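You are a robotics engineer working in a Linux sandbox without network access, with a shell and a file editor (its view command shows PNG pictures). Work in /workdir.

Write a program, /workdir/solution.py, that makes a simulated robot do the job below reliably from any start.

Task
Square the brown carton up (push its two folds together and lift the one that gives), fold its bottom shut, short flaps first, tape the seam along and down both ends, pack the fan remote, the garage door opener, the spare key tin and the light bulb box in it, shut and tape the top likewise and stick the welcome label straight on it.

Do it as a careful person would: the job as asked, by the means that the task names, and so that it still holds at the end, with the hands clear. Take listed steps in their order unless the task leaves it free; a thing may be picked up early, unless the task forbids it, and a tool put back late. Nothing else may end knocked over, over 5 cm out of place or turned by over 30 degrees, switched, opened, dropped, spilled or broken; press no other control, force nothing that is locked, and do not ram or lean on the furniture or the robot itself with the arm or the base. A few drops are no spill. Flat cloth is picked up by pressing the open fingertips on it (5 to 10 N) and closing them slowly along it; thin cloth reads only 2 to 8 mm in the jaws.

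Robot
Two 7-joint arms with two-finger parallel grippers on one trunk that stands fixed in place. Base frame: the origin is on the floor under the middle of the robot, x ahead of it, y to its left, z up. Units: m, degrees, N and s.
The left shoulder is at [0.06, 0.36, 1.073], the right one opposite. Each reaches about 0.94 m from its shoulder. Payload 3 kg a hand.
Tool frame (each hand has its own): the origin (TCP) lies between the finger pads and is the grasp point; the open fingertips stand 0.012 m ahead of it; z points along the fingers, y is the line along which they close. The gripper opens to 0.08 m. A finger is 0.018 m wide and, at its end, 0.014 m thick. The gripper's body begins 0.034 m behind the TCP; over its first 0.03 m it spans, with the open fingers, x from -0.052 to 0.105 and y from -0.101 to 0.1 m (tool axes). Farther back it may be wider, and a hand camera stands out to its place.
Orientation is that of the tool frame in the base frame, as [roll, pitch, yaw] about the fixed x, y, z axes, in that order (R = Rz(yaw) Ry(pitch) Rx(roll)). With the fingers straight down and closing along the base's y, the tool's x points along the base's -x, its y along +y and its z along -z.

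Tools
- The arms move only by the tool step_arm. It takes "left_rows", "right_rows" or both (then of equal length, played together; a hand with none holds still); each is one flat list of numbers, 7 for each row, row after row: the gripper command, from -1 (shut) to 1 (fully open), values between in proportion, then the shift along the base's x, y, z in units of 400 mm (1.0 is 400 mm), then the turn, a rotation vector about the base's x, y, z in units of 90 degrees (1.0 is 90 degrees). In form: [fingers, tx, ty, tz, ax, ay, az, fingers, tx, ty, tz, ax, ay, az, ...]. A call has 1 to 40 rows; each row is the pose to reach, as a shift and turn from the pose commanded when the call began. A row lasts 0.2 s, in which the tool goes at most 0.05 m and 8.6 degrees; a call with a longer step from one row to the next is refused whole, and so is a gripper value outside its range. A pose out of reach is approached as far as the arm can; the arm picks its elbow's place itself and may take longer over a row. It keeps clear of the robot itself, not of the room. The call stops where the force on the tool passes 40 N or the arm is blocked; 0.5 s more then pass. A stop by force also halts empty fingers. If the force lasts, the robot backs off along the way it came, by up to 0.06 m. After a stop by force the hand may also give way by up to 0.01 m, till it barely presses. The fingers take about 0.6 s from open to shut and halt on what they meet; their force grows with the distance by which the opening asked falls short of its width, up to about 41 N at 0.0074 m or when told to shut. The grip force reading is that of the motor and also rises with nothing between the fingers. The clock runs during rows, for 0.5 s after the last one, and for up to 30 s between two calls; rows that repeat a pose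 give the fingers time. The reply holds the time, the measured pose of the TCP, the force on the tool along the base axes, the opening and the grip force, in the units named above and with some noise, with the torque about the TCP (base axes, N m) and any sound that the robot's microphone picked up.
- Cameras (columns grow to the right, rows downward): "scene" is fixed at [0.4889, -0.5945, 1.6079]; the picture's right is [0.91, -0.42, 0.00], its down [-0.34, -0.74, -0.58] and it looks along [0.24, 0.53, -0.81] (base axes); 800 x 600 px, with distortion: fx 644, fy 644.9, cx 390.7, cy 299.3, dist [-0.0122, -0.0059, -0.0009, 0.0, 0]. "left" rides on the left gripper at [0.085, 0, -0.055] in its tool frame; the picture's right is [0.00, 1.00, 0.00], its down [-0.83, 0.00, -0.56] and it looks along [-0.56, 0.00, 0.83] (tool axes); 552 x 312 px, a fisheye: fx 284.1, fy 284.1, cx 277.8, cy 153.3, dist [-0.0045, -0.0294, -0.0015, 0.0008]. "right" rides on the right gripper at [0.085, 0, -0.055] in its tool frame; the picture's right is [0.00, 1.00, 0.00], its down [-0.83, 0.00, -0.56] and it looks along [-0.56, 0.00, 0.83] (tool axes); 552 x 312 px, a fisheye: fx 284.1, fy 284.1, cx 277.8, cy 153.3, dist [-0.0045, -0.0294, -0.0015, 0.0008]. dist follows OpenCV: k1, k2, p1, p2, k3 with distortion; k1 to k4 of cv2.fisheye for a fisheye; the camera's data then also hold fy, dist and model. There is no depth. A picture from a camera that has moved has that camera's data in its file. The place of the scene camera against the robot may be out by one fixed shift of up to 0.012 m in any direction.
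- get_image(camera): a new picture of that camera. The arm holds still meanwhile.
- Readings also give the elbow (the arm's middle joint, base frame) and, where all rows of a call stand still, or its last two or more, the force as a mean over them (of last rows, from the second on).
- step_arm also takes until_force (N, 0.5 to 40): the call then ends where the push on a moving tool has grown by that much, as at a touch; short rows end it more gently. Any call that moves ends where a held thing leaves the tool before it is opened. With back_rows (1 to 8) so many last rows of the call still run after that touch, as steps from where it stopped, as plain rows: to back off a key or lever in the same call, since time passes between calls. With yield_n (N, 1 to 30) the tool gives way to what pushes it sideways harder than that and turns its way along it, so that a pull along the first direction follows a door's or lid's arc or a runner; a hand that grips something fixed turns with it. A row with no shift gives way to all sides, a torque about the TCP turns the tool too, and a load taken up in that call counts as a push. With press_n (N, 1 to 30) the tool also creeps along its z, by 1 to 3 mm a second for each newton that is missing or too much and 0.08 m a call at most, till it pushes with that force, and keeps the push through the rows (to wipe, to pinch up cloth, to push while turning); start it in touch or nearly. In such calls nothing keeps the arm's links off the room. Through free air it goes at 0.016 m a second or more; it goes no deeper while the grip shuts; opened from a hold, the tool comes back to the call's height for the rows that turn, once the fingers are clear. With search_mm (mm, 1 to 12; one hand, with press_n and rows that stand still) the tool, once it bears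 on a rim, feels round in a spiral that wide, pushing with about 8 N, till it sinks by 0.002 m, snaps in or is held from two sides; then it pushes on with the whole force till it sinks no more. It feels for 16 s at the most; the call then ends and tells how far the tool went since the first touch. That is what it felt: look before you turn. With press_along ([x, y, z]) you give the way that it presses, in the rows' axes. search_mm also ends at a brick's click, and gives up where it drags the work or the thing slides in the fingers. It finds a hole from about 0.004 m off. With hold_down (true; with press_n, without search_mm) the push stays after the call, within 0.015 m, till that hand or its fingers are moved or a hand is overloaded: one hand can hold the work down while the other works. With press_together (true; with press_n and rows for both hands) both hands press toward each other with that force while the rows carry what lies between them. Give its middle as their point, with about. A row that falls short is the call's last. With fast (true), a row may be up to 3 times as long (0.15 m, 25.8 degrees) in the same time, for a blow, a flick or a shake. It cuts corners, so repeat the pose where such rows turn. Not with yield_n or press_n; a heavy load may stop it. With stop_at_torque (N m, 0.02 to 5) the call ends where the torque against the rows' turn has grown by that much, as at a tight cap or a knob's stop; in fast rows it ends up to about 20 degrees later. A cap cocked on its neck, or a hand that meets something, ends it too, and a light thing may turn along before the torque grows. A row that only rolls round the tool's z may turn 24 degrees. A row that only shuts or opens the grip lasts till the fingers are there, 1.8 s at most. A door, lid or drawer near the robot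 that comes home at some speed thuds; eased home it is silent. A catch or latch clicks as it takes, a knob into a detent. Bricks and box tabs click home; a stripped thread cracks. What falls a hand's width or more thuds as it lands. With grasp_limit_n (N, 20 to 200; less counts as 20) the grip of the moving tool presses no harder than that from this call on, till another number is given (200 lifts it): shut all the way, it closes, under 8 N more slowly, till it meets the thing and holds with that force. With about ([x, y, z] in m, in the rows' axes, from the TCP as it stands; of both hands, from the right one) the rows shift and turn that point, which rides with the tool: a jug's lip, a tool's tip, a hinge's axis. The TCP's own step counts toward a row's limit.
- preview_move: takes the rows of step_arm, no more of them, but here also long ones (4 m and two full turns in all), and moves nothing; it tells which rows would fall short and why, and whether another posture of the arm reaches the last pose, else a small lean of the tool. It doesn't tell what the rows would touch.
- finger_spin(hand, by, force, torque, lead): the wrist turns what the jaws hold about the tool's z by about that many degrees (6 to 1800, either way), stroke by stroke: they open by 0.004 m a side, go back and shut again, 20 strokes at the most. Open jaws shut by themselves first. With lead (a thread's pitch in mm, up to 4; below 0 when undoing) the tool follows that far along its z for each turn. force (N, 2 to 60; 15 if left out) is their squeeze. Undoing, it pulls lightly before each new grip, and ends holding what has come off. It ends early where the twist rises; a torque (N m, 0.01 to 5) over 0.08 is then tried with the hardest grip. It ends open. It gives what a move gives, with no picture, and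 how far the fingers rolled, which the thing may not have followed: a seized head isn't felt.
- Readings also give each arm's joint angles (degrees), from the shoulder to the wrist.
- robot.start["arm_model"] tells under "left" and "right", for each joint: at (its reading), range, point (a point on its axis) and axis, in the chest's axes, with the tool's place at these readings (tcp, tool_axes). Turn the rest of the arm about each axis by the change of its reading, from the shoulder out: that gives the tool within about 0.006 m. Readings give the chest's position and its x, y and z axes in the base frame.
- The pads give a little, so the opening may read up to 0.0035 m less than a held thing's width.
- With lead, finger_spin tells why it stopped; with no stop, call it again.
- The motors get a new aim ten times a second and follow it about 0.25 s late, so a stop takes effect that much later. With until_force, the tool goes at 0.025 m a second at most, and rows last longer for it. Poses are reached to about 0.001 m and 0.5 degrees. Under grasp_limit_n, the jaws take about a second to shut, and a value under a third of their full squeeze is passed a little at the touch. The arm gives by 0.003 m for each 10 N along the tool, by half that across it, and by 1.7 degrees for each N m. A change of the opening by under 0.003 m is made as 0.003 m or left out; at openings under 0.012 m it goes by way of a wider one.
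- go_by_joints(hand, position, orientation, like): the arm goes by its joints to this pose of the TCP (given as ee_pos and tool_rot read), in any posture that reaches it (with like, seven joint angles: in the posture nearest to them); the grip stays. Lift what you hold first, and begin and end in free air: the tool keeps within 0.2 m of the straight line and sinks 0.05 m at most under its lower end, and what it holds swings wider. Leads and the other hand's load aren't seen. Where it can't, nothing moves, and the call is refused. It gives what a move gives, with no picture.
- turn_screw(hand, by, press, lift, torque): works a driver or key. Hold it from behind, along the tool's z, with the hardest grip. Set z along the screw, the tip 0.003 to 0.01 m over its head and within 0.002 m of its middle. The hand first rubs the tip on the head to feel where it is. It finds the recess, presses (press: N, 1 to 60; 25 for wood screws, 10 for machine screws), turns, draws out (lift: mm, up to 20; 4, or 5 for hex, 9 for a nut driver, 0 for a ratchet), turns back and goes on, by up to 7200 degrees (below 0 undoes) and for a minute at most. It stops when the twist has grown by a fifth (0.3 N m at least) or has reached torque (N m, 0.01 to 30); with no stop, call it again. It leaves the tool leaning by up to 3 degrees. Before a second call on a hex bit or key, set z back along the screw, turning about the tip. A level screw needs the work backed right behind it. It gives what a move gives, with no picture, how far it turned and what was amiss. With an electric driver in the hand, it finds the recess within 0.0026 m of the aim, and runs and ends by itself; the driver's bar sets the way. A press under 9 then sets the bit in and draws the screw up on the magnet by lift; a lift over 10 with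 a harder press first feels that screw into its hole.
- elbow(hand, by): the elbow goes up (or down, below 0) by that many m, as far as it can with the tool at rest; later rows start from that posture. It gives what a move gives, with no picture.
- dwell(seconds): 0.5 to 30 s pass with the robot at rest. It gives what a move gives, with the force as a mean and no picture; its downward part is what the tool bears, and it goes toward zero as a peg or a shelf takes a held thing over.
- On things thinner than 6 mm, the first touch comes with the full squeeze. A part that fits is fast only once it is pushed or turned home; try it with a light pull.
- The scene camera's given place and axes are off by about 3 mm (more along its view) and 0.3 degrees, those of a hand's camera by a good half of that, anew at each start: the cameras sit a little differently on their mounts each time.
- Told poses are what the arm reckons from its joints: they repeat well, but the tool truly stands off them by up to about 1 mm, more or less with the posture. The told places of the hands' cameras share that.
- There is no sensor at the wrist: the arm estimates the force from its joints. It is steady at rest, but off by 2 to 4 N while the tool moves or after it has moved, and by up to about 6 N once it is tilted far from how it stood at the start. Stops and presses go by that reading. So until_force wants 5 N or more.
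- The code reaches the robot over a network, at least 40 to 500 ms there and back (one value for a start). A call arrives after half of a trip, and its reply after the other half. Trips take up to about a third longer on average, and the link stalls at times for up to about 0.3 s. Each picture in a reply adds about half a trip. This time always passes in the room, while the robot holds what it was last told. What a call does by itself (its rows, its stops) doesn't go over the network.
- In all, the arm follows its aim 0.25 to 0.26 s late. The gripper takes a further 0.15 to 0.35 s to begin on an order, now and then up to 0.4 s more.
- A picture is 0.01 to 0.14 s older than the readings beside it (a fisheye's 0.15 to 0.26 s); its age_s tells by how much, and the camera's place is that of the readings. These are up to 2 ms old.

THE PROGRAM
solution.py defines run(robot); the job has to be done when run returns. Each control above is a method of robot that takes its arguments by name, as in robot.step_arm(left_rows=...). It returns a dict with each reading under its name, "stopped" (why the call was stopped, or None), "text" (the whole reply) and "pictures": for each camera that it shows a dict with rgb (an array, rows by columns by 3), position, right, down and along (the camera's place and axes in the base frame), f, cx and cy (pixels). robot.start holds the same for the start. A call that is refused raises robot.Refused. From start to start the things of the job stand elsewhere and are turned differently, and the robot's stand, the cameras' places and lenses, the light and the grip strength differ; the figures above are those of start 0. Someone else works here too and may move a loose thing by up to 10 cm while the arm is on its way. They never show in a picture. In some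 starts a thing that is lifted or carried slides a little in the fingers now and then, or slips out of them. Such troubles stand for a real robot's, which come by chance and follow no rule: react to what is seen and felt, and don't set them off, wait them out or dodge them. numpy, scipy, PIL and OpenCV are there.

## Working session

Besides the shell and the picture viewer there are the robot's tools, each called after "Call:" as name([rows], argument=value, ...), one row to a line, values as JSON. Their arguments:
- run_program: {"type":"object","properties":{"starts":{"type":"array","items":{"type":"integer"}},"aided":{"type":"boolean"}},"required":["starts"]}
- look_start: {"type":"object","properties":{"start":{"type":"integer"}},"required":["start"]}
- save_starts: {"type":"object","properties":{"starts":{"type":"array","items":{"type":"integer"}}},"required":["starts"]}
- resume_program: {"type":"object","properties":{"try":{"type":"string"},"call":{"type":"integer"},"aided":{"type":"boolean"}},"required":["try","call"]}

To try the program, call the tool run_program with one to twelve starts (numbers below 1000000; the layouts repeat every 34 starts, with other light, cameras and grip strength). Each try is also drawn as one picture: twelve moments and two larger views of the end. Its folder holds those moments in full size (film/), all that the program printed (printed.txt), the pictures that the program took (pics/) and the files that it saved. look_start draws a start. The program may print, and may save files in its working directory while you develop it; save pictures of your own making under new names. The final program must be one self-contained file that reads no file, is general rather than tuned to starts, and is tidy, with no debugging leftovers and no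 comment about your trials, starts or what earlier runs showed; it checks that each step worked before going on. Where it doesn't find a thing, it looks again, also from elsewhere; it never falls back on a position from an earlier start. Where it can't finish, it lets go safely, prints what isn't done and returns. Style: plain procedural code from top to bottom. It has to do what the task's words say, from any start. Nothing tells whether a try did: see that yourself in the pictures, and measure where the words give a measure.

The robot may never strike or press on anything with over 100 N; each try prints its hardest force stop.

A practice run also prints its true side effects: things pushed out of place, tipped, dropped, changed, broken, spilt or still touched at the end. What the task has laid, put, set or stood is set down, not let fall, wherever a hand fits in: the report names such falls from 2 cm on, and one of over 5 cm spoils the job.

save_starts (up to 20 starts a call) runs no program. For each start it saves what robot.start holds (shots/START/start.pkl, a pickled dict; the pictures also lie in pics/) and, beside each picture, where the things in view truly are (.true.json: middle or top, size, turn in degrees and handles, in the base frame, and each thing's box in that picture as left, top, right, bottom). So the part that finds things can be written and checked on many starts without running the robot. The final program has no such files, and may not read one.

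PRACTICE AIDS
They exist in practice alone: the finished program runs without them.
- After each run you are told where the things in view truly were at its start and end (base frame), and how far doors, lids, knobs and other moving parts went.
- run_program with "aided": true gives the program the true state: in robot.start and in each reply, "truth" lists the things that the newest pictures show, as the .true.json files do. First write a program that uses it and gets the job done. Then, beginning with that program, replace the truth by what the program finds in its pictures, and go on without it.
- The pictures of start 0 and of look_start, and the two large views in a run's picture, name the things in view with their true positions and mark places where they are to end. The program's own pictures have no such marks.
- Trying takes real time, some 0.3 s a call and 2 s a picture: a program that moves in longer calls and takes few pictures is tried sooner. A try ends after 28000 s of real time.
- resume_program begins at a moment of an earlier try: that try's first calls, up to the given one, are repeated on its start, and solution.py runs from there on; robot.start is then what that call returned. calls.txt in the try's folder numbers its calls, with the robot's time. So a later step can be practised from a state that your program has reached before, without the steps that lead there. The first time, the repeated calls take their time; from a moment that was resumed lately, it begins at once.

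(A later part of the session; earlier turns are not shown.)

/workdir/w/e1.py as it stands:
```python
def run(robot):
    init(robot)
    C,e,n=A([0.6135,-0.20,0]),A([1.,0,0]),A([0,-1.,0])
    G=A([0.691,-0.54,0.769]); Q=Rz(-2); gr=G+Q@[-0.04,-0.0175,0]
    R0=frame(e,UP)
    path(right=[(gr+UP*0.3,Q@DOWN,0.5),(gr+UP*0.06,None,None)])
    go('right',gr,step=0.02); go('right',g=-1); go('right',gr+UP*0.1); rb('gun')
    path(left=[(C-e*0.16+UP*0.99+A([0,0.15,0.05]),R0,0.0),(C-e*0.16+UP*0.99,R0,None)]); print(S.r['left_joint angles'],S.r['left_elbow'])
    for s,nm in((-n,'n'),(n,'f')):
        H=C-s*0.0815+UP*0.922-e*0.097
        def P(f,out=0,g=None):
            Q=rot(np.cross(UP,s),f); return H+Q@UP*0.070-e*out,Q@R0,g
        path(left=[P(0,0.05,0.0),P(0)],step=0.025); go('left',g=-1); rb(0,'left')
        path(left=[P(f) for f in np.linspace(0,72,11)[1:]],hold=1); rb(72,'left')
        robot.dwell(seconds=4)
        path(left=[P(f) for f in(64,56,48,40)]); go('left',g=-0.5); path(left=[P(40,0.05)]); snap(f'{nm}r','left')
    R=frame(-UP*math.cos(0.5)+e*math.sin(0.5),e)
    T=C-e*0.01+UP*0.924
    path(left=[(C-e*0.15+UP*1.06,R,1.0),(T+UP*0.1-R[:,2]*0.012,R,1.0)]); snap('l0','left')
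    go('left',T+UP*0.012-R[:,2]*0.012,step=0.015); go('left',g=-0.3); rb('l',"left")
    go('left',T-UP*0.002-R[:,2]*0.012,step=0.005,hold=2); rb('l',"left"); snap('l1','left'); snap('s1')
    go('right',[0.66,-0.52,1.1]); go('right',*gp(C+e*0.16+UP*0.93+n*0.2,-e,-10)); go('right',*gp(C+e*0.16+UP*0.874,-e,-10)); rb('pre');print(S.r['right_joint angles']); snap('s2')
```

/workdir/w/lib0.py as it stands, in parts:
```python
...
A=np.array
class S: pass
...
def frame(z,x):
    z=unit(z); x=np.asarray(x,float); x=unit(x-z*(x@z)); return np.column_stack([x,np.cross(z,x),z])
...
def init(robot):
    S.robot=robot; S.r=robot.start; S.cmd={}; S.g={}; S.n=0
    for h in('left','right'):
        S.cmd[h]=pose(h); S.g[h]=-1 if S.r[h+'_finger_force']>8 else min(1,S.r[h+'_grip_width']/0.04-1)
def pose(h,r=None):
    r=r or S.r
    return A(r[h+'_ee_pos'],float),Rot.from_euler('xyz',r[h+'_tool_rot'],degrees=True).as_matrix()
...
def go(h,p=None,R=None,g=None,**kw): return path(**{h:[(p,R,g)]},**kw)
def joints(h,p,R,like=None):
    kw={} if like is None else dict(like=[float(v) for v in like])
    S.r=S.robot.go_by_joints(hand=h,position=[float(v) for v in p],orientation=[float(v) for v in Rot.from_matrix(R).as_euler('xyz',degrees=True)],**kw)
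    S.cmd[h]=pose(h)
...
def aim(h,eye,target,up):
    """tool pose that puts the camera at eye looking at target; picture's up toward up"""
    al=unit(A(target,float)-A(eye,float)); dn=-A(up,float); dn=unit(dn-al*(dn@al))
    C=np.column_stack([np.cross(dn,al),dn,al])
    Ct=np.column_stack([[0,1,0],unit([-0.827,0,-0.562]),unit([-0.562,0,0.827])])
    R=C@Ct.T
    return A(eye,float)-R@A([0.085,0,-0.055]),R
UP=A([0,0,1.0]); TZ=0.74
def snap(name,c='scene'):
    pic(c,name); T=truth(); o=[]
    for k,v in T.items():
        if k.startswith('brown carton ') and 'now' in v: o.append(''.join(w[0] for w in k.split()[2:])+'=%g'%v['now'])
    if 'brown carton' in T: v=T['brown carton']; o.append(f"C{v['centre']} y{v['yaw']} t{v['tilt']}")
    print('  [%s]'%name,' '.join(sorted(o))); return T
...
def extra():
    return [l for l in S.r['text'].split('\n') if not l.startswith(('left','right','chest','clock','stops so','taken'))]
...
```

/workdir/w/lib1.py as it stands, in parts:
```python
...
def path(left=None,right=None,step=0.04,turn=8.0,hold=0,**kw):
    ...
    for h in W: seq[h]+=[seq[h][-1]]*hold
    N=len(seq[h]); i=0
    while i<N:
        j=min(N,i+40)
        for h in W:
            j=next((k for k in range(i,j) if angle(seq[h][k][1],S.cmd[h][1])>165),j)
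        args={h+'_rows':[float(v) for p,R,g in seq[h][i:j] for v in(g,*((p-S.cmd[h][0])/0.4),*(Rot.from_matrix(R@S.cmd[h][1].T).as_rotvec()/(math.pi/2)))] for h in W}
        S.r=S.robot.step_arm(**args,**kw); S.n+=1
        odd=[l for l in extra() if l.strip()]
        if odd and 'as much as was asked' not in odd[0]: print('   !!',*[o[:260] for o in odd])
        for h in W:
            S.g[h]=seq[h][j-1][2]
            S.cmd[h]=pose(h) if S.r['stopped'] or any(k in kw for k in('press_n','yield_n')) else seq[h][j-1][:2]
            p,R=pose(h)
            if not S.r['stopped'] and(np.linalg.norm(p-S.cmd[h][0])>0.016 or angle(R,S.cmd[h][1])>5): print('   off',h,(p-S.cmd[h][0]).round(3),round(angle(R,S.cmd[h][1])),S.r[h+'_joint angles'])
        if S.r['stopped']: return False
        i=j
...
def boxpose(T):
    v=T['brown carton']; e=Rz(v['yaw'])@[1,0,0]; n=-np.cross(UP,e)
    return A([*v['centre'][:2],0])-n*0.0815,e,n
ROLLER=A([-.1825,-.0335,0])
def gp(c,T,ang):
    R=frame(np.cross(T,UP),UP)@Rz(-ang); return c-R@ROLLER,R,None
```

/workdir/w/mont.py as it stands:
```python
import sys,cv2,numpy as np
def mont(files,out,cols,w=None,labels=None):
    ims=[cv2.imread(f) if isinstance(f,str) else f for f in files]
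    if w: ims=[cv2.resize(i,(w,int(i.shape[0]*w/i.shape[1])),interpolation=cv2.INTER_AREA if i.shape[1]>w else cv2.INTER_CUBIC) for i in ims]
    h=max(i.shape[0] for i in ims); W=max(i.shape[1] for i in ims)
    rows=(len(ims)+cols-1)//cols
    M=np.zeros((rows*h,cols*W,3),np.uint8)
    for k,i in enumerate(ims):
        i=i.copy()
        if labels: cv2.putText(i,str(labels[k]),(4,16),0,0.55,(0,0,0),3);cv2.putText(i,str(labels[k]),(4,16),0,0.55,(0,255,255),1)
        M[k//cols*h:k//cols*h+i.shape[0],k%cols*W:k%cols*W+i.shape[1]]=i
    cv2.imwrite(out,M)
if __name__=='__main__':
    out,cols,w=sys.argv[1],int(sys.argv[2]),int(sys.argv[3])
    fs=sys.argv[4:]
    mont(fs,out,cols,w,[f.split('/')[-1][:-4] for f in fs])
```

Call:
resume_program(try="runs/023_start19", call=118, aided=true)

```text
start 19: the program ran to its end; ended at 222 s after 33 calls; force stops 0; side effects: ho gun is still touched; picture: runs/024_start19/film.png
truly, at the start (base frame, m): brown carton middle [0.634, -0.133, 0.742], turned -83.0 degrees; fan remote middle [0.723, 0.176, 0.75], turned -26.0 degrees; brown carton inside top [0.59, -0.139, 0.823], turned -83.0 degrees; garage door opener middle [0.478, 0.138, 0.75], turned 42.0 degrees; spare key tin middle [0.593, 0.082, 0.752], turned 43.0 degrees; light bulb box middle [0.679, 0.067, 0.759], turned -82.0 degrees; welcome label middle [0.821, 0.051, 0.815], turned -100.0 degrees; globe bulb middle [0.53, 0.438, 0.772], turned -90.0 degrees; brown carton back bottom flap middle [0.564, -0.304, 0.751], turned to 0.0 degrees (shut 90.0, open 0.0); brown carton back wall middle [0.654, -0.292, 0.751], turned to 178.0 degrees (shut 90.0, open 0.0); brown carton right bottom flap middle [0.571, -0.333, 0.745], turned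 to -0.0 degrees (shut 90.0, open 0.0); brown carton right wall middle [0.658, -0.322, 0.745], turned to 2.0 degrees (shut 90.0, open 0.0); finial nut middle [0.53, 0.482, 0.774], turned -90.0 degrees; brown carton back top flap middle [0.745, -0.28, 0.751], turned to 0.0 degrees (shut 90.0, open 0.0); center post middle [0.53, 0.525, 0.791], turned -90.0 degrees; brown carton right top flap middle [0.745, -0.311, 0.745], turned to -0.0 degrees (shut 90.0, open 0.0)
truly, at the end (base frame, m): brown carton middle [0.61, -0.281, 0.871], turned 0.0 degrees; fan remote middle [0.723, 0.176, 0.75], turned -26.0 degrees; brown carton inside top [0.61, -0.2, 0.916], turned 0.0 degrees; garage door opener middle [0.478, 0.138, 0.75], turned 42.0 degrees; spare key tin middle [0.593, 0.082, 0.752], turned 43.0 degrees; light bulb box middle [0.681, 0.067, 0.759], turned -80.0 degrees; welcome label middle [0.821, 0.051, 0.815], turned -100.0 degrees; red tape gun middle [0.834, -0.22, 1.008], turned -80.0 degrees; brown carton right bottom flap middle [0.685, -0.198, 0.915], turned to 94.1 degrees (shut 90.0, open 0.0); brown carton right wall middle [0.725, -0.2, 0.871], turned to 87.6 degrees (shut 90.0, open 0.0); brown carton back bottom flap middle [0.617, -0.118, 0.963], turned to 0.0 degrees (shut 90.0, open 0.0); brown carton back wall middle [0.617, -0.118, 0.871], turned to 92.4 degrees (shut 90.0, open 0.0); brown carton left bottom flap middle [0.542, -0.201, 0.916], turned to 93.7 degrees (shut 90.0, open 0.0); carton leaflet middle [0.992, -0.344, 0.873], turned -94.0 degrees; brown carton back top flap middle [0.617, -0.118, 0.78], turned to 0.3 degrees (shut 90.0, open 0.0); brown carton left wall middle [0.501, -0.199, 0.871], turned to 87.6 degrees (shut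 90.0, open 0.0)
truly, parts that move: brown carton back bottom flap turns from 90 (shut) to 0 (open) degrees: 0 at the start, 0 to 0 on the way, 0 at the end; brown carton back wall turns from 90 (shut) to 0 (open) degrees: 178 at the start, 92.4 to 178 on the way, 92.4 at the end; brown carton right bottom flap turns from 90 (shut) to 0 (open) degrees: -0 at the start, -0 to 99.6 on the way, 94.1 at the end; brown carton right wall turns from 90 (shut) to 0 (open) degrees: 2 at the start, 2 to 87.6 on the way, 87.6 at the end; brown carton back top flap turns from 90 (shut) to 0 (open) degrees: 0 at the start, 0 to 0.3 on the way, 0.3 at the end; brown carton right top flap turns from 90 (shut) to 0 (open) degrees: -0 at the start, -0 to -0 on the way, -0 at the end; brown carton left bottom flap turns from 90 (shut) to 0 (open) degrees: 98.8 at the start, 93.7 to 98.8 on the way, 93.7 at the end; brown carton front bottom flap turns from 90 (shut) to 0 (open) degrees: 0.1 at the start, -0.4 to 0.1 on the way, -0.3 at the end
]
   off left [-0.064  0.318  0.076] 69 [-33.3, -75.9, 87.2, 146.8, 79.1, 21.0, 118.6]
0 t179 [0.452, 0.037, 1.068] F [-0.8, -2.7, -1.4] w 0.0
   off left [-0.064  0.314  0.085] 76 [-31.6, -98.7, 96.5, 160.6, 163.4, 45.1, 118.7]
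72 t182 [0.452, 0.099, 1.029] F [-0.8, -2.8, 1.4] w 0.0
   off left [-0.064  0.314  0.086] 76 [-32.8, -83.8, 85.2, 153.1, 125.5, 32.4, 105.1]
   off left [-0.064  0.314  0.086] 76 [-32.8, -83.9, 85.2, 153.2, 125.7, 32.5, 105.1]
   off left [-0.064  0.315  0.086] 76 [-20.0, -62.7, 81.5, 154.4, 129.7, 11.2, 90.3]
  [nr] C[0.61, -0.281, 0.871] y0.0 t90 bbf=0 bw=92.4 fbf=-0.3 ftf=0.5 lbf=93.7 lw=87.6 rbf=94.1 rw=87.6
   off left [-0.064  0.314  0.085] 76 [-24.2, -40.1, 73.0, 156.5, 101.0, -11.2, 65.9]
   off left [-0.064  0.314  0.085] 76 [-24.2, -40.2, 73.0, 156.5, 101.1, -11.1, 65.9]
0 t195 [0.452, 0.195, 1.077] F [-1.8, -1.9, -1.3] w 0.0
   off left [-0.064  0.32   0.097] 67 [-54.5, -73.5, 98.8, 124.4, 164.3, -32.9, -30.1]
72 t197 [0.453, 0.135, 1.04] F [-0.5, -2.8, -1.6] w 0.0
   off left [-0.064  0.32   0.096] 67 [-46.1, -52.0, 89.5, 133.3, 154.1, -25.1, -6.6]
   off left [-0.064  0.32   0.096] 67 [-46.1, -52.0, 89.6, 133.3, 154.1, -25.1, -6.6]
   off left [-0.063  0.321  0.096] 67 [-35.0, -49.9, 87.8, 139.6, 149.4, -29.4, 1.1]
  [fr] C[0.61, -0.281, 0.871] y0.0 t90 bbf=0 fbf=-0.3 ftf=0.5 lbf=93.7 lw=87.6 rbf=94.1 rtf=-0 rw=87.6
   off left [-0.195  0.352  0.049] 91 [-33.6, -42.9, 77.7, 134.1, 163.8, -32.7, -20.4]
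  [l0] C[0.61, -0.281, 0.871] y0.0 t90 bbf=0 fbf=-0.3 ftf=0.5 lbf=93.7 lw=87.6 rbf=94.1 rtf=-0 rw=87.6
   off left [-0.195  0.352  0.049] 91 [-42.2, -42.0, 98.8, 140.6, 147.2, -25.5, 10.2]
   off left [-0.195  0.352  0.049] 91 [-42.3, -41.9, 98.8, 140.6, 147.2, -25.6, 10.1]
l t212 [0.403, 0.152, 0.996] F [-1.1, -0.2, -1.7] w 0.0279
   off left [-0.195  0.352  0.05 ] 91 [-43.8, -43.7, 101.2, 140.9, 148.1, -24.0, 11.3]
l t214 [0.403, 0.152, 0.983] F [-1.0, -1.9, -2.8] w 0.0279
  [l1] C[0.61, -0.281, 0.871] y0.0 t90 bbf=0 bw=92.4 fbf=-0.3 ftf=0.5 rbf=94.1 rtf=-0 rw=87.6
  [s1] C[0.61, -0.281, 0.871] y0.0 t90 bbf=0 bw=92.4 fbf=-0.3 ftf=0.5 rbf=94.1 rtf=-0 rw=87.6
   off right [-0.022 -0.013 -0.002] 16 [-28.9, 72.6, 35.7, 25.1, 44.5, 103.6, 82.0]
   off right [-0.023 -0.015 -0.002] 16 [-28.1, 57.1, 41.9, 67.4, 47.8, 73.6, 68.6]
pre t222 [0.816, -0.215, 1.046] F [-1.9, -1.3, -0.8] w 0.0218
[-28.1, 57.1, 41.9, 67.4, 47.8, 73.6, 68.6]
  [s2] C[0.61, -0.281, 0.871] y0.0 t90 bbf=0 bw=92.4 fbf=-0.3 lbf=93.7 rbf=94.1 rtf=-0 rw=87.6
```

```bash
cd /workdir; head -12 runs/024_start19/printed.txt | cut -c1-420; sed -n 119,126p runs/024_start19/calls.txt; grep -n "off right" -B2 runs/024_start19/printed.txt | cut -c1-300
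```

```text
gun t172 [0.651, -0.556, 0.869] F [-0.7, 0.8, -6.1] w 0.0218
   off left [-0.001  0.058  0.018] 46 [-33.3, -75.9, 87.2, 146.8, 79.2, 21.0, 118.6]
   off left [-0.001  0.237  0.078] 69 [-33.3, -75.9, 87.2, 146.8, 79.1, 21.0, 118.6]
[-33.3, -75.9, 87.2, 146.8, 79.1, 21.0, 118.6] [-0.1501, 0.1242, 1.1539]
   off left [-0.064  0.318  0.076] 69 [-33.3, -75.9, 87.2, 146.8, 79.1, 21.0, 118.6]
   off left [-0.064  0.318  0.076] 69 [-33.3, -75.9, 87.2, 146.8, 79.1, 21.0, 118.6]
0 t179 [0.452, 0.037, 1.068] F [-0.8, -2.7, -1.4] w 0.0
   off left [-0.064  0.314  0.085] 76 [-31.6, -98.7, 96.5, 160.6, 163.4, 45.1, 118.7]
72 t182 [0.452, 0.099, 1.029] F [-0.8, -2.8, 1.4] w 0.0
   off left [-0.064  0.314  0.086] 76 [-32.8, -83.8, 85.2, 153.1, 125.5, 32.4, 105.1]
   off left [-0.064  0.314  0.086] 76 [-32.8, -83.9, 85.2, 153.2, 125.7, 32.5, 105.1]
   off left [-0.064  0.315  0.086] 76 [-20.0, -62.7, 81.5, 154.4, 129.7, 11.2, 90.3]
119 168.3 s step_arm
120 169.5 s step_arm
121 170.7 s step_arm
122 172.0 s step_arm
123 176.2 s step_arm
124 177.0 s step_arm
125 177.8 s step_arm
126 179.1 s step_arm
30-  [l1] C[0.61, -0.281, 0.871] y0.0 t90 bbf=0 bw=92.4 fbf=-0.3 ftf=0.5 rbf=94.1 rtf=-0 rw=87.6
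31-  [s1] C[0.61, -0.281, 0.871] y0.0 t90 bbf=0 bw=92.4 fbf=-0.3 ftf=0.5 rbf=94.1 rtf=-0 rw=87.6
32:   off right [-0.022 -0.013 -0.002] 16 [-28.9, 72.6, 35.7, 25.1, 44.5, 103.6, 82.0]
33:   off right [-0.023 -0.015 -0.002] 16 [-28.1, 57.1, 41.9, 67.4, 47.8, 73.6, 68.6]
```

```bash
cd /workdir
python - <<'E'
s=open('/workdir/w/e1.py').read()
s=s.replace("    path(left=[(C-e*0.16+UP*0.99+A([0,0.15,0.05]),R0,0.0),(C-e*0.16+UP*0.99,R0,None)]); print","    joints('left',C-e*0.2+UP*1.03+A([0,0.06,0]),R0,[60,35,10,110,-112,85,-45]); print")
s=s.replace("    go('right',[0.66,-0.52,1.1]); go('right',*gp(C+e*0.16+UP*0.93+n*0.2,-e,-10)); go('right',*gp(C+e*0.16+UP*0.874,-e,-10));",
"    go('right',[0.62,-0.52,1.1]); joints('right',*gp(C+e*0.03+UP*0.93+n*0.19,-e,0)[:2],[-10,35,10,90,80,90,60]); path(right=[gp(C+e*0.15+UP*0.90+n*0.06,-e,-5),gp(C+e*0.15+UP*0.874,-e,-10)]);")
open('/workdir/w/e1.py','w').write(s)
s=open('/workdir/w/lib1.py').read()
s=s.replace("odd=[l for l in extra() if l.strip()]","odd=[l for l in S.r['text'].split('\\n') if l.strip() and not any(l.startswith(k+':') for k in S.r) and not l.startswith(('stops so','taken'))]")
open('/workdir/w/lib1.py','w').write(s)
E
cat w/lib0.py w/lib1.py w/e1.py > solution.py
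```

```text
(no output)
```

Call:
resume_program(try="runs/024_start19", call=118, aided=true)

```text
start 19: the program ran to its end; ended at 223 s after 32 calls; force stops 0; side effects: ho carton back bottom is still touched; ho carton front bottom is still touched; ho gun is still touched; picture: runs/025_start19/film.png
truly, at the start (base frame, m): brown carton middle [0.634, -0.133, 0.742], turned -83.0 degrees; fan remote middle [0.723, 0.176, 0.75], turned -26.0 degrees; brown carton inside top [0.59, -0.139, 0.823], turned -83.0 degrees; garage door opener middle [0.478, 0.138, 0.75], turned 42.0 degrees; spare key tin middle [0.593, 0.082, 0.752], turned 43.0 degrees; light bulb box middle [0.679, 0.067, 0.759], turned -82.0 degrees; welcome label middle [0.821, 0.051, 0.815], turned -100.0 degrees; globe bulb middle [0.53, 0.438, 0.772], turned -90.0 degrees; brown carton back bottom flap middle [0.564, -0.304, 0.751], turned to 0.0 degrees (shut 90.0, open 0.0); brown carton back wall middle [0.654, -0.292, 0.751], turned to 178.0 degrees (shut 90.0, open 0.0); brown carton right bottom flap middle [0.571, -0.333, 0.745], turned to -0.0 degrees (shut 90.0, open 0.0); brown carton right wall middle [0.658, -0.322, 0.745], turned to 2.0 degrees (shut 90.0, open 0.0); finial nut middle [0.53, 0.482, 0.774], turned -90.0 degrees; brown carton back top flap middle [0.745, -0.28, 0.751], turned to 0.0 degrees (shut 90.0, open 0.0); center post middle [0.53, 0.525, 0.791], turned -90.0 degrees; brown carton right top flap middle [0.745, -0.311, 0.745], turned to -0.0 degrees (shut 90.0, open 0.0)
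truly, at the end (base frame, m): brown carton middle [0.61, -0.279, 0.871], turned 1.0 degrees; fan remote middle [0.723, 0.176, 0.75], turned -26.0 degrees; brown carton inside top [0.61, -0.198, 0.916], turned 1.0 degrees; garage door opener middle [0.478, 0.138, 0.75], turned 42.0 degrees; spare key tin middle [0.593, 0.082, 0.752], turned 43.0 degrees; light bulb box middle [0.681, 0.067, 0.759], turned -80.0 degrees; welcome label middle [0.821, 0.051, 0.815], turned -100.0 degrees; brown carton front bottom flap middle [0.61, -0.239, 0.922], turned to 90.1 degrees (shut 90.0, open 0.0); brown carton back bottom flap middle [0.616, -0.156, 0.922], turned to 90.3 degrees (shut 90.0, open 0.0); brown carton left bottom flap middle [0.542, -0.2, 0.918], turned to 90.5 degrees (shut 90.0, open 0.0); red tape gun middle [0.838, -0.203, 1.005], turned -171.0 degrees; brown carton right bottom flap middle [0.684, -0.195, 0.918], turned to 90.7 degrees (shut 90.0, open 0.0); brown carton back wall middle [0.615, -0.116, 0.871], turned to 92.4 degrees (shut 90.0, open 0.0); brown carton right wall middle [0.725, -0.196, 0.871], turned to 87.6 degrees (shut 90.0, open 0.0); brown carton front top flap middle [0.61, -0.278, 0.78], turned to 1.1 degrees (shut 90.0, open 0.0); brown carton left top flap middle [0.501, -0.198, 0.784], turned to 0.0 degrees (shut 90.0, open 0.0)
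truly, parts that move: brown carton back bottom flap turns from 90 (shut) to 0 (open) degrees: 0 at the start, -0.3 to 90.3 on the way, 90.3 at the end; brown carton back wall turns from 90 (shut) to 0 (open) degrees: 178 at the start, 92.4 to 178 on the way, 92.4 at the end; brown carton right bottom flap turns from 90 (shut) to 0 (open) degrees: -0 at the start, -0 to 94.1 on the way, 90.7 at the end; brown carton right wall turns from 90 (shut) to 0 (open) degrees: 2 at the start, 2 to 87.6 on the way, 87.6 at the end; brown carton back top flap turns from 90 (shut) to 0 (open) degrees: 0 at the start, -0.3 to 0.8 on the way, -0.3 at the end; brown carton right top flap turns from 90 (shut) to 0 (open) degrees: -0 at the start, -0 to -0 on the way, -0 at the end; brown carton front bottom flap turns from 90 (shut) to 0 (open) degrees: -0.3 at the start, -0.3 to 90.1 on the way, 90.1 at the end; brown carton left bottom flap turns from 90 (shut) to 0 (open) degrees: 93.7 at the start, 90.5 to 93.7 on the way, 90.5 at the end
gun t172 [0.65, -0.556, 0.868] F [-0.9, 0.6, -5.3] w 0.0218
[58.2, 17.1, 14.6, 125.5, -106.7, 82.5, -37.7] [0.132, 0.205, 1.3511]
0 t179 [0.517, -0.281, 0.992] F [-1.0, -2.3, 0.6] w 0.0031
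72 t182 [0.516, -0.215, 0.945] F [-1.1, -4.2, 4.6] w 0.0031
  [nr] C[0.609, -0.281, 0.871] y0.0 t90 bbf=0 bw=92.4 fbf=39.7 ftf=0.4 lbf=90.5 ltf=0 lw=87.6 rbf=90.8
0 t194 [0.517, -0.118, 0.992] F [-1.4, -3.3, -1.0] w 0.0032
72 t197 [0.517, -0.184, 0.944] F [-0.5, -4.4, 1.1] w 0.0032
  [fr] C[0.609, -0.281, 0.871] y0.0 t90 bbf=39.7 btf=0.6 bw=92.4 fbf=39.6 lbf=90.5 ltf=0 lw=87.6 rbf=90.8
  [l0] C[0.609, -0.281, 0.871] y0.0 t90 bbf=39.7 bw=92.4 fbf=39.6 ftf=0.5 lbf=90.5 lw=87.6 rbf=90.8 rw=87.6
l t212 [0.598, -0.2, 0.95] F [-0.8, -1.3, 5.5] w 0.0281
l t214 [0.598, -0.2, 0.938] F [-1.8, -0.9, 8.9] w 0.0272
  [l1] C[0.609, -0.28, 0.871] y0.0 t90 bbf=90.3 bw=92.4 fbf=90 ftf=1.3 lbf=90.5 lw=87.6 rbf=90.7 rw=87.6
  [s1] C[0.609, -0.28, 0.871] y0.0 t90 bbf=90.3 bw=92.4 fbf=90 ftf=1.3 lbf=90.5 lw=87.6 rbf=90.7 rw=87.6
pre t222 [0.828, -0.202, 1.048] F [-1.2, 0.4, -1.4] w 0.0218
[-10.0, 57.0, 11.1, 59.3, 79.8, 89.5, 74.7]
  [s2] C[0.61, -0.279, 0.871] y1.0 t90 bbf=90.3 bw=92.4 fbf=90.1 ftf=1.1 lbf=90.5 lw=87.6 rbf=90.7 rw=87.6
```

```bash
cd /workdir; tail -3 runs/025_start19/calls.txt; python w/mont.py w/t.png 2 640 runs/025_start19/s2.png runs/025_start19/l1.png
```

```text
148 219.7 s go_by_joints
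149 222.4 s step_arm
150 222.6 s get_image
```

View /workdir/w/t.png

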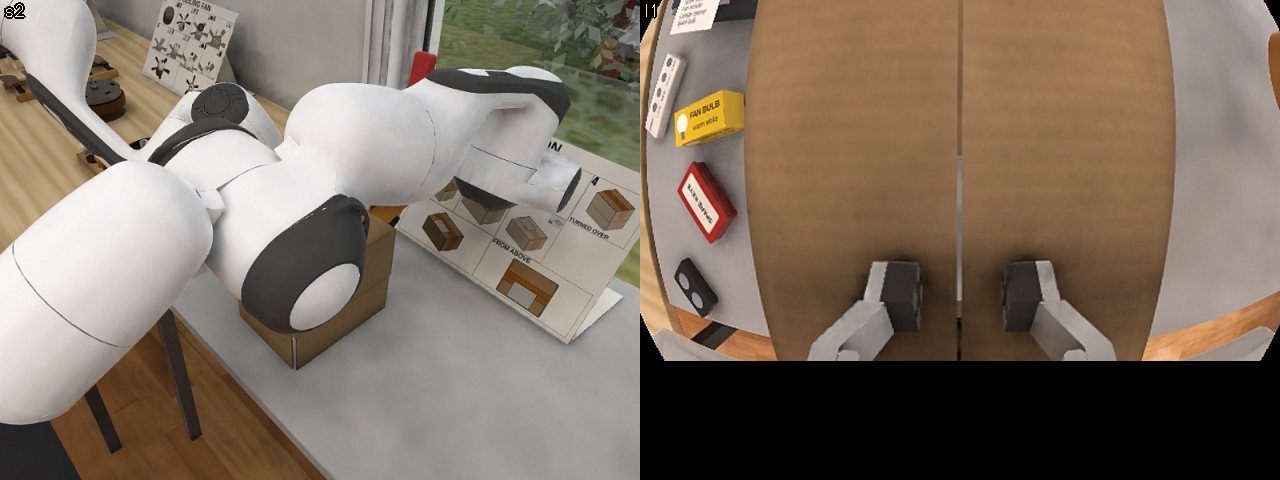

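```bash
cd /workdir
cp w/e1.py w/e_prep.py
cat > w/e1.py <<'E'
def roller():
    p,R=pose('right'); return (p+R@ROLLER).round(4)
def tb(tag):
    print(tag,'t%.0f'%S.r['clock'],roller(),'F',S.r['right_force'],'M',S.r['right_moment'],'LF',S.r['left_force'])
def run(robot):
    init(robot)
    C,e,n=A([0.613,-0.1975,0]),A([1.,0,0]),A([0,-1.,0]); top=0.924
    S.g['left']=-0.3
    R=frame(-UP+e,e); T=C-e*0.04+UP*(top+0.001)
    go('left',T-R[:,2]*0.012,R,step=0.01); snap('a','left')
    go('right',*gp(C+e*0.135+UP*0.874,-e,-10),hold=1); tb('off')
    go('right',*gp(C+e*0.115+UP*0.874,-e,-10),until_force=6); tb('touch')
    for x in(0.125,0.123,0.121):
        go('right',*gp(C+e*x+UP*0.874,-e,-10),hold=2); tb(x)
    snap('b','left')
    go('right',*gp(C+e*0.121+UP*top,-e,-10),step=0.006); tb('up')
    path(right=[gp(C+e*0.1135+UP*top+0.008*(e*math.cos(a)+UP*math.sin(a)),-e,-10+a*6) for a in np.linspace(0,math.pi/2,6)[1:]]); tb('edge'); snap('c','left')
    go('right',*gp(C+e*0.05+UP*(top+0.009),-e,0),step=0.008); tb('top'); snap('d','left'); 
    print(S.r['text'][-700:])
E
cat w/lib0.py w/lib1.py w/e1.py > solution.py
```

```text
(no output)
```

Call:
resume_program(try="runs/025_start19", call=150, aided=true)

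```text
start 19: the program ran to its end; ended at 238 s after 13 calls; force stops 0; side effects: ho carton back bottom is still touched; ho carton front bottom is still touched; ho gun is still touched; picture: runs/026_start19/film.png
truly, at the start (base frame, m): brown carton middle [0.634, -0.133, 0.742], turned -83.0 degrees; fan remote middle [0.723, 0.176, 0.75], turned -26.0 degrees; brown carton inside top [0.59, -0.139, 0.823], turned -83.0 degrees; garage door opener middle [0.478, 0.138, 0.75], turned 42.0 degrees; spare key tin middle [0.593, 0.082, 0.752], turned 43.0 degrees; light bulb box middle [0.679, 0.067, 0.759], turned -82.0 degrees; welcome label middle [0.821, 0.051, 0.815], turned -100.0 degrees; globe bulb middle [0.53, 0.438, 0.772], turned -90.0 degrees; brown carton back bottom flap middle [0.564, -0.304, 0.751], turned to 0.0 degrees (shut 90.0, open 0.0); brown carton back wall middle [0.654, -0.292, 0.751], turned to 178.0 degrees (shut 90.0, open 0.0); brown carton right bottom flap middle [0.571, -0.333, 0.745], turned to -0.0 degrees (shut 90.0, open 0.0); brown carton right wall middle [0.658, -0.322, 0.745], turned to 2.0 degrees (shut 90.0, open 0.0); finial nut middle [0.53, 0.482, 0.774], turned -90.0 degrees; brown carton back top flap middle [0.745, -0.28, 0.751], turned to 0.0 degrees (shut 90.0, open 0.0); center post middle [0.53, 0.525, 0.791], turned -90.0 degrees; brown carton right top flap middle [0.745, -0.311, 0.745], turned to -0.0 degrees (shut 90.0, open 0.0)
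truly, at the end (base frame, m): brown carton middle [0.582, -0.278, 0.871], turned 0.0 degrees; fan remote middle [0.723, 0.176, 0.75], turned -26.0 degrees; brown carton inside top [0.582, -0.196, 0.916], turned 0.0 degrees; garage door opener middle [0.478, 0.138, 0.75], turned 42.0 degrees; spare key tin middle [0.593, 0.082, 0.752], turned 43.0 degrees; light bulb box middle [0.681, 0.067, 0.759], turned -80.0 degrees; welcome label middle [0.821, 0.051, 0.815], turned -100.0 degrees; brown carton front bottom flap middle [0.582, -0.237, 0.922], turned to 90.3 degrees (shut 90.0, open 0.0); brown carton back bottom flap middle [0.588, -0.155, 0.922], turned to 90.3 degrees (shut 90.0, open 0.0); brown carton left bottom flap middle [0.514, -0.198, 0.918], turned to 90.5 degrees (shut 90.0, open 0.0); red tape gun middle [0.714, -0.197, 1.077], turned -106.0 degrees; brown carton right bottom flap middle [0.656, -0.194, 0.918], turned to 90.7 degrees (shut 90.0, open 0.0); brown carton back wall middle [0.588, -0.114, 0.871], turned to 92.4 degrees (shut 90.0, open 0.0); brown carton left wall middle [0.473, -0.197, 0.871], turned to 87.6 degrees (shut 90.0, open 0.0); brown carton right wall middle [0.697, -0.196, 0.871], turned to 87.6 degrees (shut 90.0, open 0.0); brown carton front top flap middle [0.582, -0.278, 0.78], turned to 0.7 degrees (shut 90.0, open 0.0)
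truly, parts that move: brown carton back bottom flap turns from 90 (shut) to 0 (open) degrees: 0 at the start, -0.3 to 90.3 on the way, 90.3 at the end; brown carton back wall turns from 90 (shut) to 0 (open) degrees: 178 at the start, 92.4 to 178 on the way, 92.4 at the end; brown carton right bottom flap turns from 90 (shut) to 0 (open) degrees: -0 at the start, -0 to 94.1 on the way, 90.7 at the end; brown carton right wall turns from 90 (shut) to 0 (open) degrees: 2 at the start, 2 to 87.6 on the way, 87.6 at the end; brown carton back top flap turns from 90 (shut) to 0 (open) degrees: 0 at the start, -0.3 to 0.8 on the way, -0.3 at the end; brown carton right top flap turns from 90 (shut) to 0 (open) degrees: -0 at the start, -0 to -0 on the way, -0 at the end; brown carton front bottom flap turns from 90 (shut) to 0 (open) degrees: -0.3 at the start, -0.3 to 90.3 on the way, 90.3 at the end; brown carton left bottom flap turns from 90 (shut) to 0 (open) degrees: 93.7 at the start, 90.5 to 93.7 on the way, 90.5 at the end
  [a] C[0.582, -0.278, 0.871] y0.0 t90 bbf=90.3 bw=92.4 fbf=90.3 ftf=0.8 lbf=90.5 lw=87.6 rbf=90.7 rw=87.6
off t226 [ 0.748  -0.1956  0.8744] F [-1.1, 0.0, -1.0] M [-0.22, -0.28, -0.1] LF [1.9, -0.8, 16.3]
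touch t227 [ 0.728  -0.1962  0.8749] F [-0.2, -0.8, -1.4] M [-0.31, -0.45, -0.07] LF [1.9, -0.8, 16.4]
0.125 t229 [ 0.7381 -0.1958  0.8742] F [-3.5, 0.8, -2.1] M [-0.36, -0.29, -0.31] LF [1.8, -0.6, 16.4]
0.123 t230 [ 0.7367 -0.196   0.8748] F [-1.4, 0.2, -3.2] M [-0.13, -0.3, -0.22] LF [1.8, -0.7, 16.4]
0.121 t231 [ 0.7345 -0.1958  0.8748] F [-0.4, 1.0, -2.4] M [-0.16, -0.28, -0.17] LF [1.9, -0.7, 16.5]
  [b] C[0.582, -0.278, 0.871] y0.0 t90 bbf=90.3 bw=92.4 fbf=90.3 ftf=0.6 lbf=90.5 lw=87.6 rbf=90.7 rw=87.6
up t234 [ 0.7344 -0.1963  0.9248] F [-1.9, -0.2, -4.6] M [-0.01, -0.36, -0.33] LF [1.4, -0.3, 16.9]
edge t235 [ 0.7261 -0.1955  0.9322] F [-0.7, -0.4, -3.8] M [-0.11, -0.23, -0.1] LF [1.6, -0.2, 16.6]
  [c] C[0.582, -0.278, 0.871] y0.0 t90 bbf=90.3 bw=92.4 fbf=90.3 ftf=0.7 lbf=90.5 lw=87.6 rbf=90.7 rw=87.6
top t238 [ 0.6633 -0.1958  0.9342] F [0.7, -0.7, 1.8] M [0.04, -0.3, 0.01] LF [1.9, -0.8, 16.3]
  [d] C[0.582, -0.278, 0.871] y0.0 t90 bbf=90.3 bw=92.4 fbf=90.3 ftf=0.7 lbf=90.5 lw=87.6 rbf=90.7 rw=87.6
taken
```

```bash
cd /workdir; python - <<'E'
s=open('/workdir/w/e1.py').read()
s=s.replace("A([0.613,-0.1975,0])","A([0.585,-0.196,0])")
s=s.replace("    R=frame(-UP+e,e); T=C-e*0.04+UP*(top+0.001)\n    go('left',T-R[:,2]*0.012,R,step=0.01); snap('a','left')\n","")
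s=s.replace("C+e*0.05+UP*(top+0.009),-e,0)","C+e*0.065+UP*(top+0.009),-e,-5)").replace("    print(S.r['text'][-700:])\n","")
open('/workdir/w/e1.py','w').write(s)
E
cat w/lib0.py w/lib1.py w/e1.py > solution.py
```

```text
(no output)
```

Call:
resume_program(try="runs/026_start19", call=152, aided=true)

```text
start 19: the program ran to its end; ended at 237 s after 11 calls; force stops 0; side effects: ho carton back bottom is still touched; ho carton front bottom is still touched; ho gun is still touched; picture: runs/027_start19/film.png
truly, at the start (base frame, m): brown carton middle [0.634, -0.133, 0.742], turned -83.0 degrees; fan remote middle [0.723, 0.176, 0.75], turned -26.0 degrees; brown carton inside top [0.59, -0.139, 0.823], turned -83.0 degrees; garage door opener middle [0.478, 0.138, 0.75], turned 42.0 degrees; spare key tin middle [0.593, 0.082, 0.752], turned 43.0 degrees; light bulb box middle [0.679, 0.067, 0.759], turned -82.0 degrees; welcome label middle [0.821, 0.051, 0.815], turned -100.0 degrees; globe bulb middle [0.53, 0.438, 0.772], turned -90.0 degrees; brown carton back bottom flap middle [0.564, -0.304, 0.751], turned to 0.0 degrees (shut 90.0, open 0.0); brown carton back wall middle [0.654, -0.292, 0.751], turned to 178.0 degrees (shut 90.0, open 0.0); brown carton right bottom flap middle [0.571, -0.333, 0.745], turned to -0.0 degrees (shut 90.0, open 0.0); brown carton right wall middle [0.658, -0.322, 0.745], turned to 2.0 degrees (shut 90.0, open 0.0); finial nut middle [0.53, 0.482, 0.774], turned -90.0 degrees; brown carton back top flap middle [0.745, -0.28, 0.751], turned to 0.0 degrees (shut 90.0, open 0.0); center post middle [0.53, 0.525, 0.791], turned -90.0 degrees; brown carton right top flap middle [0.745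, -0.311, 0.745], turned to -0.0 degrees (shut 90.0, open 0.0)
truly, at the end (base frame, m): brown carton middle [0.571, -0.279, 0.871], turned 1.0 degrees; fan remote middle [0.723, 0.176, 0.75], turned -26.0 degrees; brown carton inside top [0.569, -0.197, 0.916], turned 1.0 degrees; garage door opener middle [0.478, 0.138, 0.75], turned 42.0 degrees; spare key tin middle [0.593, 0.082, 0.752], turned 43.0 degrees; light bulb box middle [0.681, 0.067, 0.759], turned -80.0 degrees; welcome label middle [0.821, 0.051, 0.815], turned -100.0 degrees; brown carton front bottom flap middle [0.57, -0.238, 0.922], turned to 90.2 degrees (shut 90.0, open 0.0); brown carton back bottom flap middle [0.569, -0.156, 0.922], turned to 90.3 degrees (shut 90.0, open 0.0); red tape gun middle [0.712, -0.197, 1.071], turned -170.0 degrees; brown carton left bottom flap middle [0.498, -0.198, 0.918], turned to 90.4 degrees (shut 90.0, open 0.0); brown carton right bottom flap middle [0.641, -0.196, 0.918], turned to 90.7 degrees (shut 90.0, open 0.0); brown carton back wall middle [0.568, -0.115, 0.871], turned to 90.0 degrees (shut 90.0, open 0.0); brown carton left wall middle [0.458, -0.198, 0.871], turned to 90.0 degrees (shut 90.0, open 0.0); brown carton right wall middle [0.681, -0.195, 0.871], turned to 90.0 degrees (shut 90.0, open 0.0); brown carton front top flap middle [0.57, -0.278, 0.78], turned to 0.9 degrees (shut 90.0, open 0.0)
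truly, parts that move: brown carton back bottom flap turns from 90 (shut) to 0 (open) degrees: 0 at the start, 0 to 90.3 on the way, 90.3 at the end; brown carton back wall turns from 90 (shut) to 0 (open) degrees: 178 at the start, 90 to 178 on the way, 90 at the end; brown carton right bottom flap turns from 90 (shut) to 0 (open) degrees: -0 at the start, -0 to 90.7 on the way, 90.7 at the end; brown carton right wall turns from 90 (shut) to 0 (open) degrees: 2 at the start, 2 to 90 on the way, 90 at the end; brown carton back top flap turns from 90 (shut) to 0 (open) degrees: 0 at the start, 0 to 0 on the way, 0 at the end; brown carton right top flap turns from 90 (shut) to 0 (open) degrees: -0 at the start, -0 to -0 on the way, -0 at the end; brown carton front bottom flap turns from 90 (shut) to 0 (open) degrees: 90.1 at the start, 88.3 to 90.3 on the way, 90.2 at the end; brown carton left bottom flap turns from 90 (shut) to 0 (open) degrees: 90.5 at the start, 90.4 to 90.5 on the way, 90.4 at the end
off t226 [ 0.7209 -0.1932  0.8742] F [-2.6, 1.7, -3.0] M [-0.19, -0.31, -0.29] LF [2.1, -1.1, 16.8]
touch t228 [ 0.7092 -0.194   0.8746] F [0.9, 1.0, -1.0] M [-0.36, -0.62, -0.14] LF [-1.0, -1.9, 4.7]
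0.125 t229 [ 0.7091 -0.1973  0.8735] F [1.6, 1.9, -1.6] M [-0.43, -0.66, -0.09] LF [-1.7, -1.3, 5.3]
0.123 t230 [ 0.7087 -0.1968  0.8737] F [4.0, 0.7, -2.6] M [-0.31, -0.87, -0.08] LF [-2.4, -1.0, 5.2]
0.121 t231 [ 0.7084 -0.1969  0.8731] F [5.7, 0.4, -2.0] M [-0.22, -1.05, -0.02] LF [-3.0, -0.8, 5.2]
  [b] C[0.581, -0.279, 0.871] y0.0 t90 bbf=88.6 bw=92.4 fbf=88.3 ftf=0.9 lbf=90.5 ltf=0 rbf=90.7 rw=87.6
up t234 [ 0.7061 -0.1975  0.9239] F [1.1, 0.7, -1.0] M [-0.16, -0.91, -0.46] LF [-2.7, -0.9, 5.0]
edge t236 [ 0.6967 -0.196   0.9324] F [2.7, 0.3, -0.9] M [0.01, -0.76, -0.11] LF [-2.4, -1.4, 4.8]
  [c] C[0.581, -0.279, 0.871] y1.0 t90 bbf=88.9 bw=90.7 fbf=88.4 ftf=1 lbf=90.5 ltf=0 rbf=90.7 rw=89.3
top t237 [ 0.6449 -0.1959  0.9346] F [2.0, 2.1, 5.1] M [-0.18, -0.12, 0.0] LF [-1.2, -1.8, 0.7]
  [d] C[0.571, -0.279, 0.871] y1.0 t90 bbf=90.3 bw=90 fbf=90.2 ftf=0.9 lbf=90.4 ltf=0 rbf=90.7 rw=90
```

```bash
cd /workdir; d=$(ls -d runs/* | tail -1); echo $d; tail -1 $d/calls.txt; python w/mont.py w/t.png 2 552 $d/b.png $d/d.png
```

```text
runs/027_start19
163 237.3 s get_image
```

View /workdir/w/t.png

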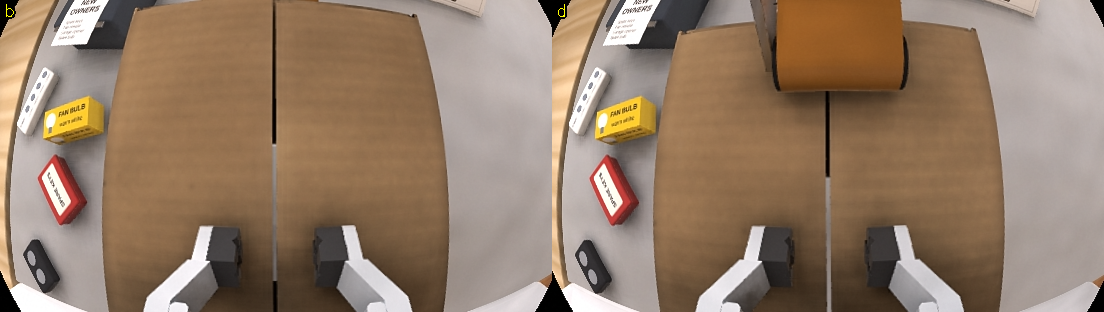

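```bash
cd /workdir
cat > w/e1.py <<'E'
def roller():
    p,R=pose('right'); return (p+R@ROLLER).round(4)
def tb(tag):
    print(tag,'t%.0f'%S.r['clock'],roller(),'F',S.r['right_force'],'M',S.r['right_moment'],'LF',S.r['left_force'])
def run(robot):
    init(robot); top=0.924; e=A([1.,0,0])
    go('left',S.cmd['left'][0]+[-0.01,0,0.05]); snap('a','left')
    p,R=aim('left',[0.66,0.02,1.03],[0.64,-0.2,0.92],-UP)
    path(left=[([0.5,0.0,1.05],None,None),(p,R,None)]); C,e,n=boxpose(snap('b','left')); tb('x')
    for x in(0.03,-0.02):
        go('right',*gp(C+e*x+UP*(top+0.008),-e,5 if x>0 else 15),step=0.008); tb('top'); snap(f'c{x}','left')
E
cat w/lib0.py w/lib1.py w/e1.py > solution.py
```

```text
(no output)
```

Call:
resume_program(try="runs/027_start19", call=163, aided=true)

```text
start 19: the program crashed; ended at 247 s after 5 calls; force stops 0; side effects: ho gun is still touched; picture: runs/028_start19/film.png
truly, at the start (base frame, m): brown carton middle [0.634, -0.133, 0.742], turned -83.0 degrees; fan remote middle [0.723, 0.176, 0.75], turned -26.0 degrees; brown carton inside top [0.59, -0.139, 0.823], turned -83.0 degrees; garage door opener middle [0.478, 0.138, 0.75], turned 42.0 degrees; spare key tin middle [0.593, 0.082, 0.752], turned 43.0 degrees; light bulb box middle [0.679, 0.067, 0.759], turned -82.0 degrees; welcome label middle [0.821, 0.051, 0.815], turned -100.0 degrees; globe bulb middle [0.53, 0.438, 0.772], turned -90.0 degrees; brown carton back bottom flap middle [0.564, -0.304, 0.751], turned to 0.0 degrees (shut 90.0, open 0.0); brown carton back wall middle [0.654, -0.292, 0.751], turned to 178.0 degrees (shut 90.0, open 0.0); brown carton right bottom flap middle [0.571, -0.333, 0.745], turned to -0.0 degrees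 (shut 90.0, open 0.0); brown carton right wall middle [0.658, -0.322, 0.745], turned to 2.0 degrees (shut 90.0, open 0.0); finial nut middle [0.53, 0.482, 0.774], turned -90.0 degrees; brown carton back top flap middle [0.745, -0.28, 0.751], turned to 0.0 degrees (shut 90.0, open 0.0); center post middle [0.53, 0.525, 0.791], turned -90.0 degrees; brown carton right top flap middle [0.745, -0.311, 0.745], turned to -0.0 degrees (shut 90.0, open 0.0)
truly, at the end (base frame, m): brown carton middle [0.571, -0.279, 0.871], turned 1.0 degrees; fan remote middle [0.723, 0.176, 0.75], turned -26.0 degrees; brown carton inside top [0.569, -0.197, 0.916], turned 1.0 degrees; garage door opener middle [0.478, 0.138, 0.75], turned 42.0 degrees; spare key tin middle [0.593, 0.082, 0.752], turned 43.0 degrees; light bulb box middle [0.681, 0.067, 0.759], turned -80.0 degrees; welcome label middle [0.821, 0.051, 0.815], turned -100.0 degrees; red tape gun middle [0.711, -0.197, 1.07], turned -171.0 degrees; brown carton back bottom flap middle [0.569, -0.156, 0.922], turned to 90.3 degrees (shut 90.0, open 0.0); brown carton back wall middle [0.568, -0.115, 0.871], turned to 90.0 degrees (shut 90.0, open 0.0); brown carton right bottom flap middle [0.641, -0.196, 0.918], turned to 90.6 degrees (shut 90.0, open 0.0); brown carton left bottom flap middle [0.498, -0.198, 0.918], turned to 90.4 degrees (shut 90.0, open 0.0); brown carton front bottom flap middle [0.57, -0.238, 0.922], turned to 90.2 degrees (shut 90.0, open 0.0); brown carton right wall middle [0.681, -0.195, 0.871], turned to 90.0 degrees (shut 90.0, open 0.0); brown carton left wall middle [0.458, -0.198, 0.871], turned to 90.0 degrees (shut 90.0, open 0.0); brown carton back top flap middle [0.568, -0.116, 0.78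], turned to 1.0 degrees (shut 90.0, open 0.0)
truly, parts that move: brown carton back bottom flap turns from 90 (shut) to 0 (open) degrees: 0 at the start, 0 to 90.3 on the way, 90.3 at the end; brown carton back wall turns from 90 (shut) to 0 (open) degrees: 178 at the start, 90 to 178 on the way, 90 at the end; brown carton right bottom flap turns from 90 (shut) to 0 (open) degrees: -0 at the start, -0 to 90.7 on the way, 90.6 at the end; brown carton right wall turns from 90 (shut) to 0 (open) degrees: 2 at the start, 2 to 90 on the way, 90 at the end; brown carton back top flap turns from 90 (shut) to 0 (open) degrees: 0 at the start, 0 to 1 on the way, 1 at the end; brown carton right top flap turns from 90 (shut) to 0 (open) degrees: -0 at the start, -0 to -0 on the way, -0 at the end; brown carton front bottom flap turns from 90 (shut) to 0 (open) degrees: 90.1 at the start, 88.3 to 90.3 on the way, 90.2 at the end; brown carton left bottom flap turns from 90 (shut) to 0 (open) degrees: 90.5 at the start, 90.4 to 90.5 on the way, 90.4 at the end
  [a] C[0.571, -0.279, 0.871] y1.0 t90 bbf=90.3 bw=90 fbf=90.2 ftf=0.9 lbf=90.4 ltf=0 rbf=90.7 rw=90
   off left [-0.03   0.016  0.005] 54 [-36.7, 59.5, 92.8, 117.1, -86.0, 63.3, -208.5]
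   off left [-0.088  0.046  0.015] 154 [-36.7, 59.5, 92.8, 117.1, -86.0, 63.3, -208.5]
  [b] C[0.571, -0.279, 0.871] y1.0 t90 bbf=90.3 btf=1 bw=90 fbf=90.2 lbf=90.4 lw=90 rbf=90.6 rw=90
Traceback (most recent call last):
  File "solution.py", line 165, in run
    path(left=[([0.5,0.0,1.05],None,None),(p,R,None)]); C,e,n=boxpose(snap('b','left')); tb('x')
                                                                                         ~~^^^^^
  File "solution.py", line 160, in tb
    print(tag,'t%.0f'%S.r['clock'],roller(),'F',S.r['right_force'],'M',S.r['right_moment'],'LF',S.r['left_force'])
                      ~~~^^^^^^^^^
KeyError: 'clock'
```

```bash
cd /workdir; d=$(ls -d runs/* | tail -1); echo $d; tail -1 $d/calls.txt; python w/mont.py w/t.png 2 552 $d/a.png $d/b.png $d/c0.03.png $d/c-0.02.png
```

```text
runs/028_start19
168 246.5 s get_image[ WARN:0@0.019] global loadsave.cpp:275 findDecoder imread_('runs/028_start19/c0.03.png'): can't open/read file: check file path/integrity
[ WARN:0@0.019] global loadsave.cpp:275 findDecoder imread_('runs/028_start19/c-0.02.png'): can't open/read file: check file path/integrity
Traceback (most recent call last):
  File "/workdir/w/mont.py", line 16, in <module>
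    mont(fs,out,cols,w,[f.split('/')[-1][:-4] for f in fs])
    ~~~~^^^^^^^^^^^^^^^^^^^^^^^^^^^^^^^^^^^^^^^^^^^^^^^^^^^
  File "/workdir/w/mont.py", line 4, in mont
    if w: ims=[cv2.resize(i,(w,int(i.shape[0]*w/i.shape[1])),interpolation=cv2.INTER_AREA if i.shape[1]>w else cv2.INTER_CUBIC) for i in ims]
                                   ^^^^^^^
AttributeError: 'NoneType' object has no attribute 'shape'
```

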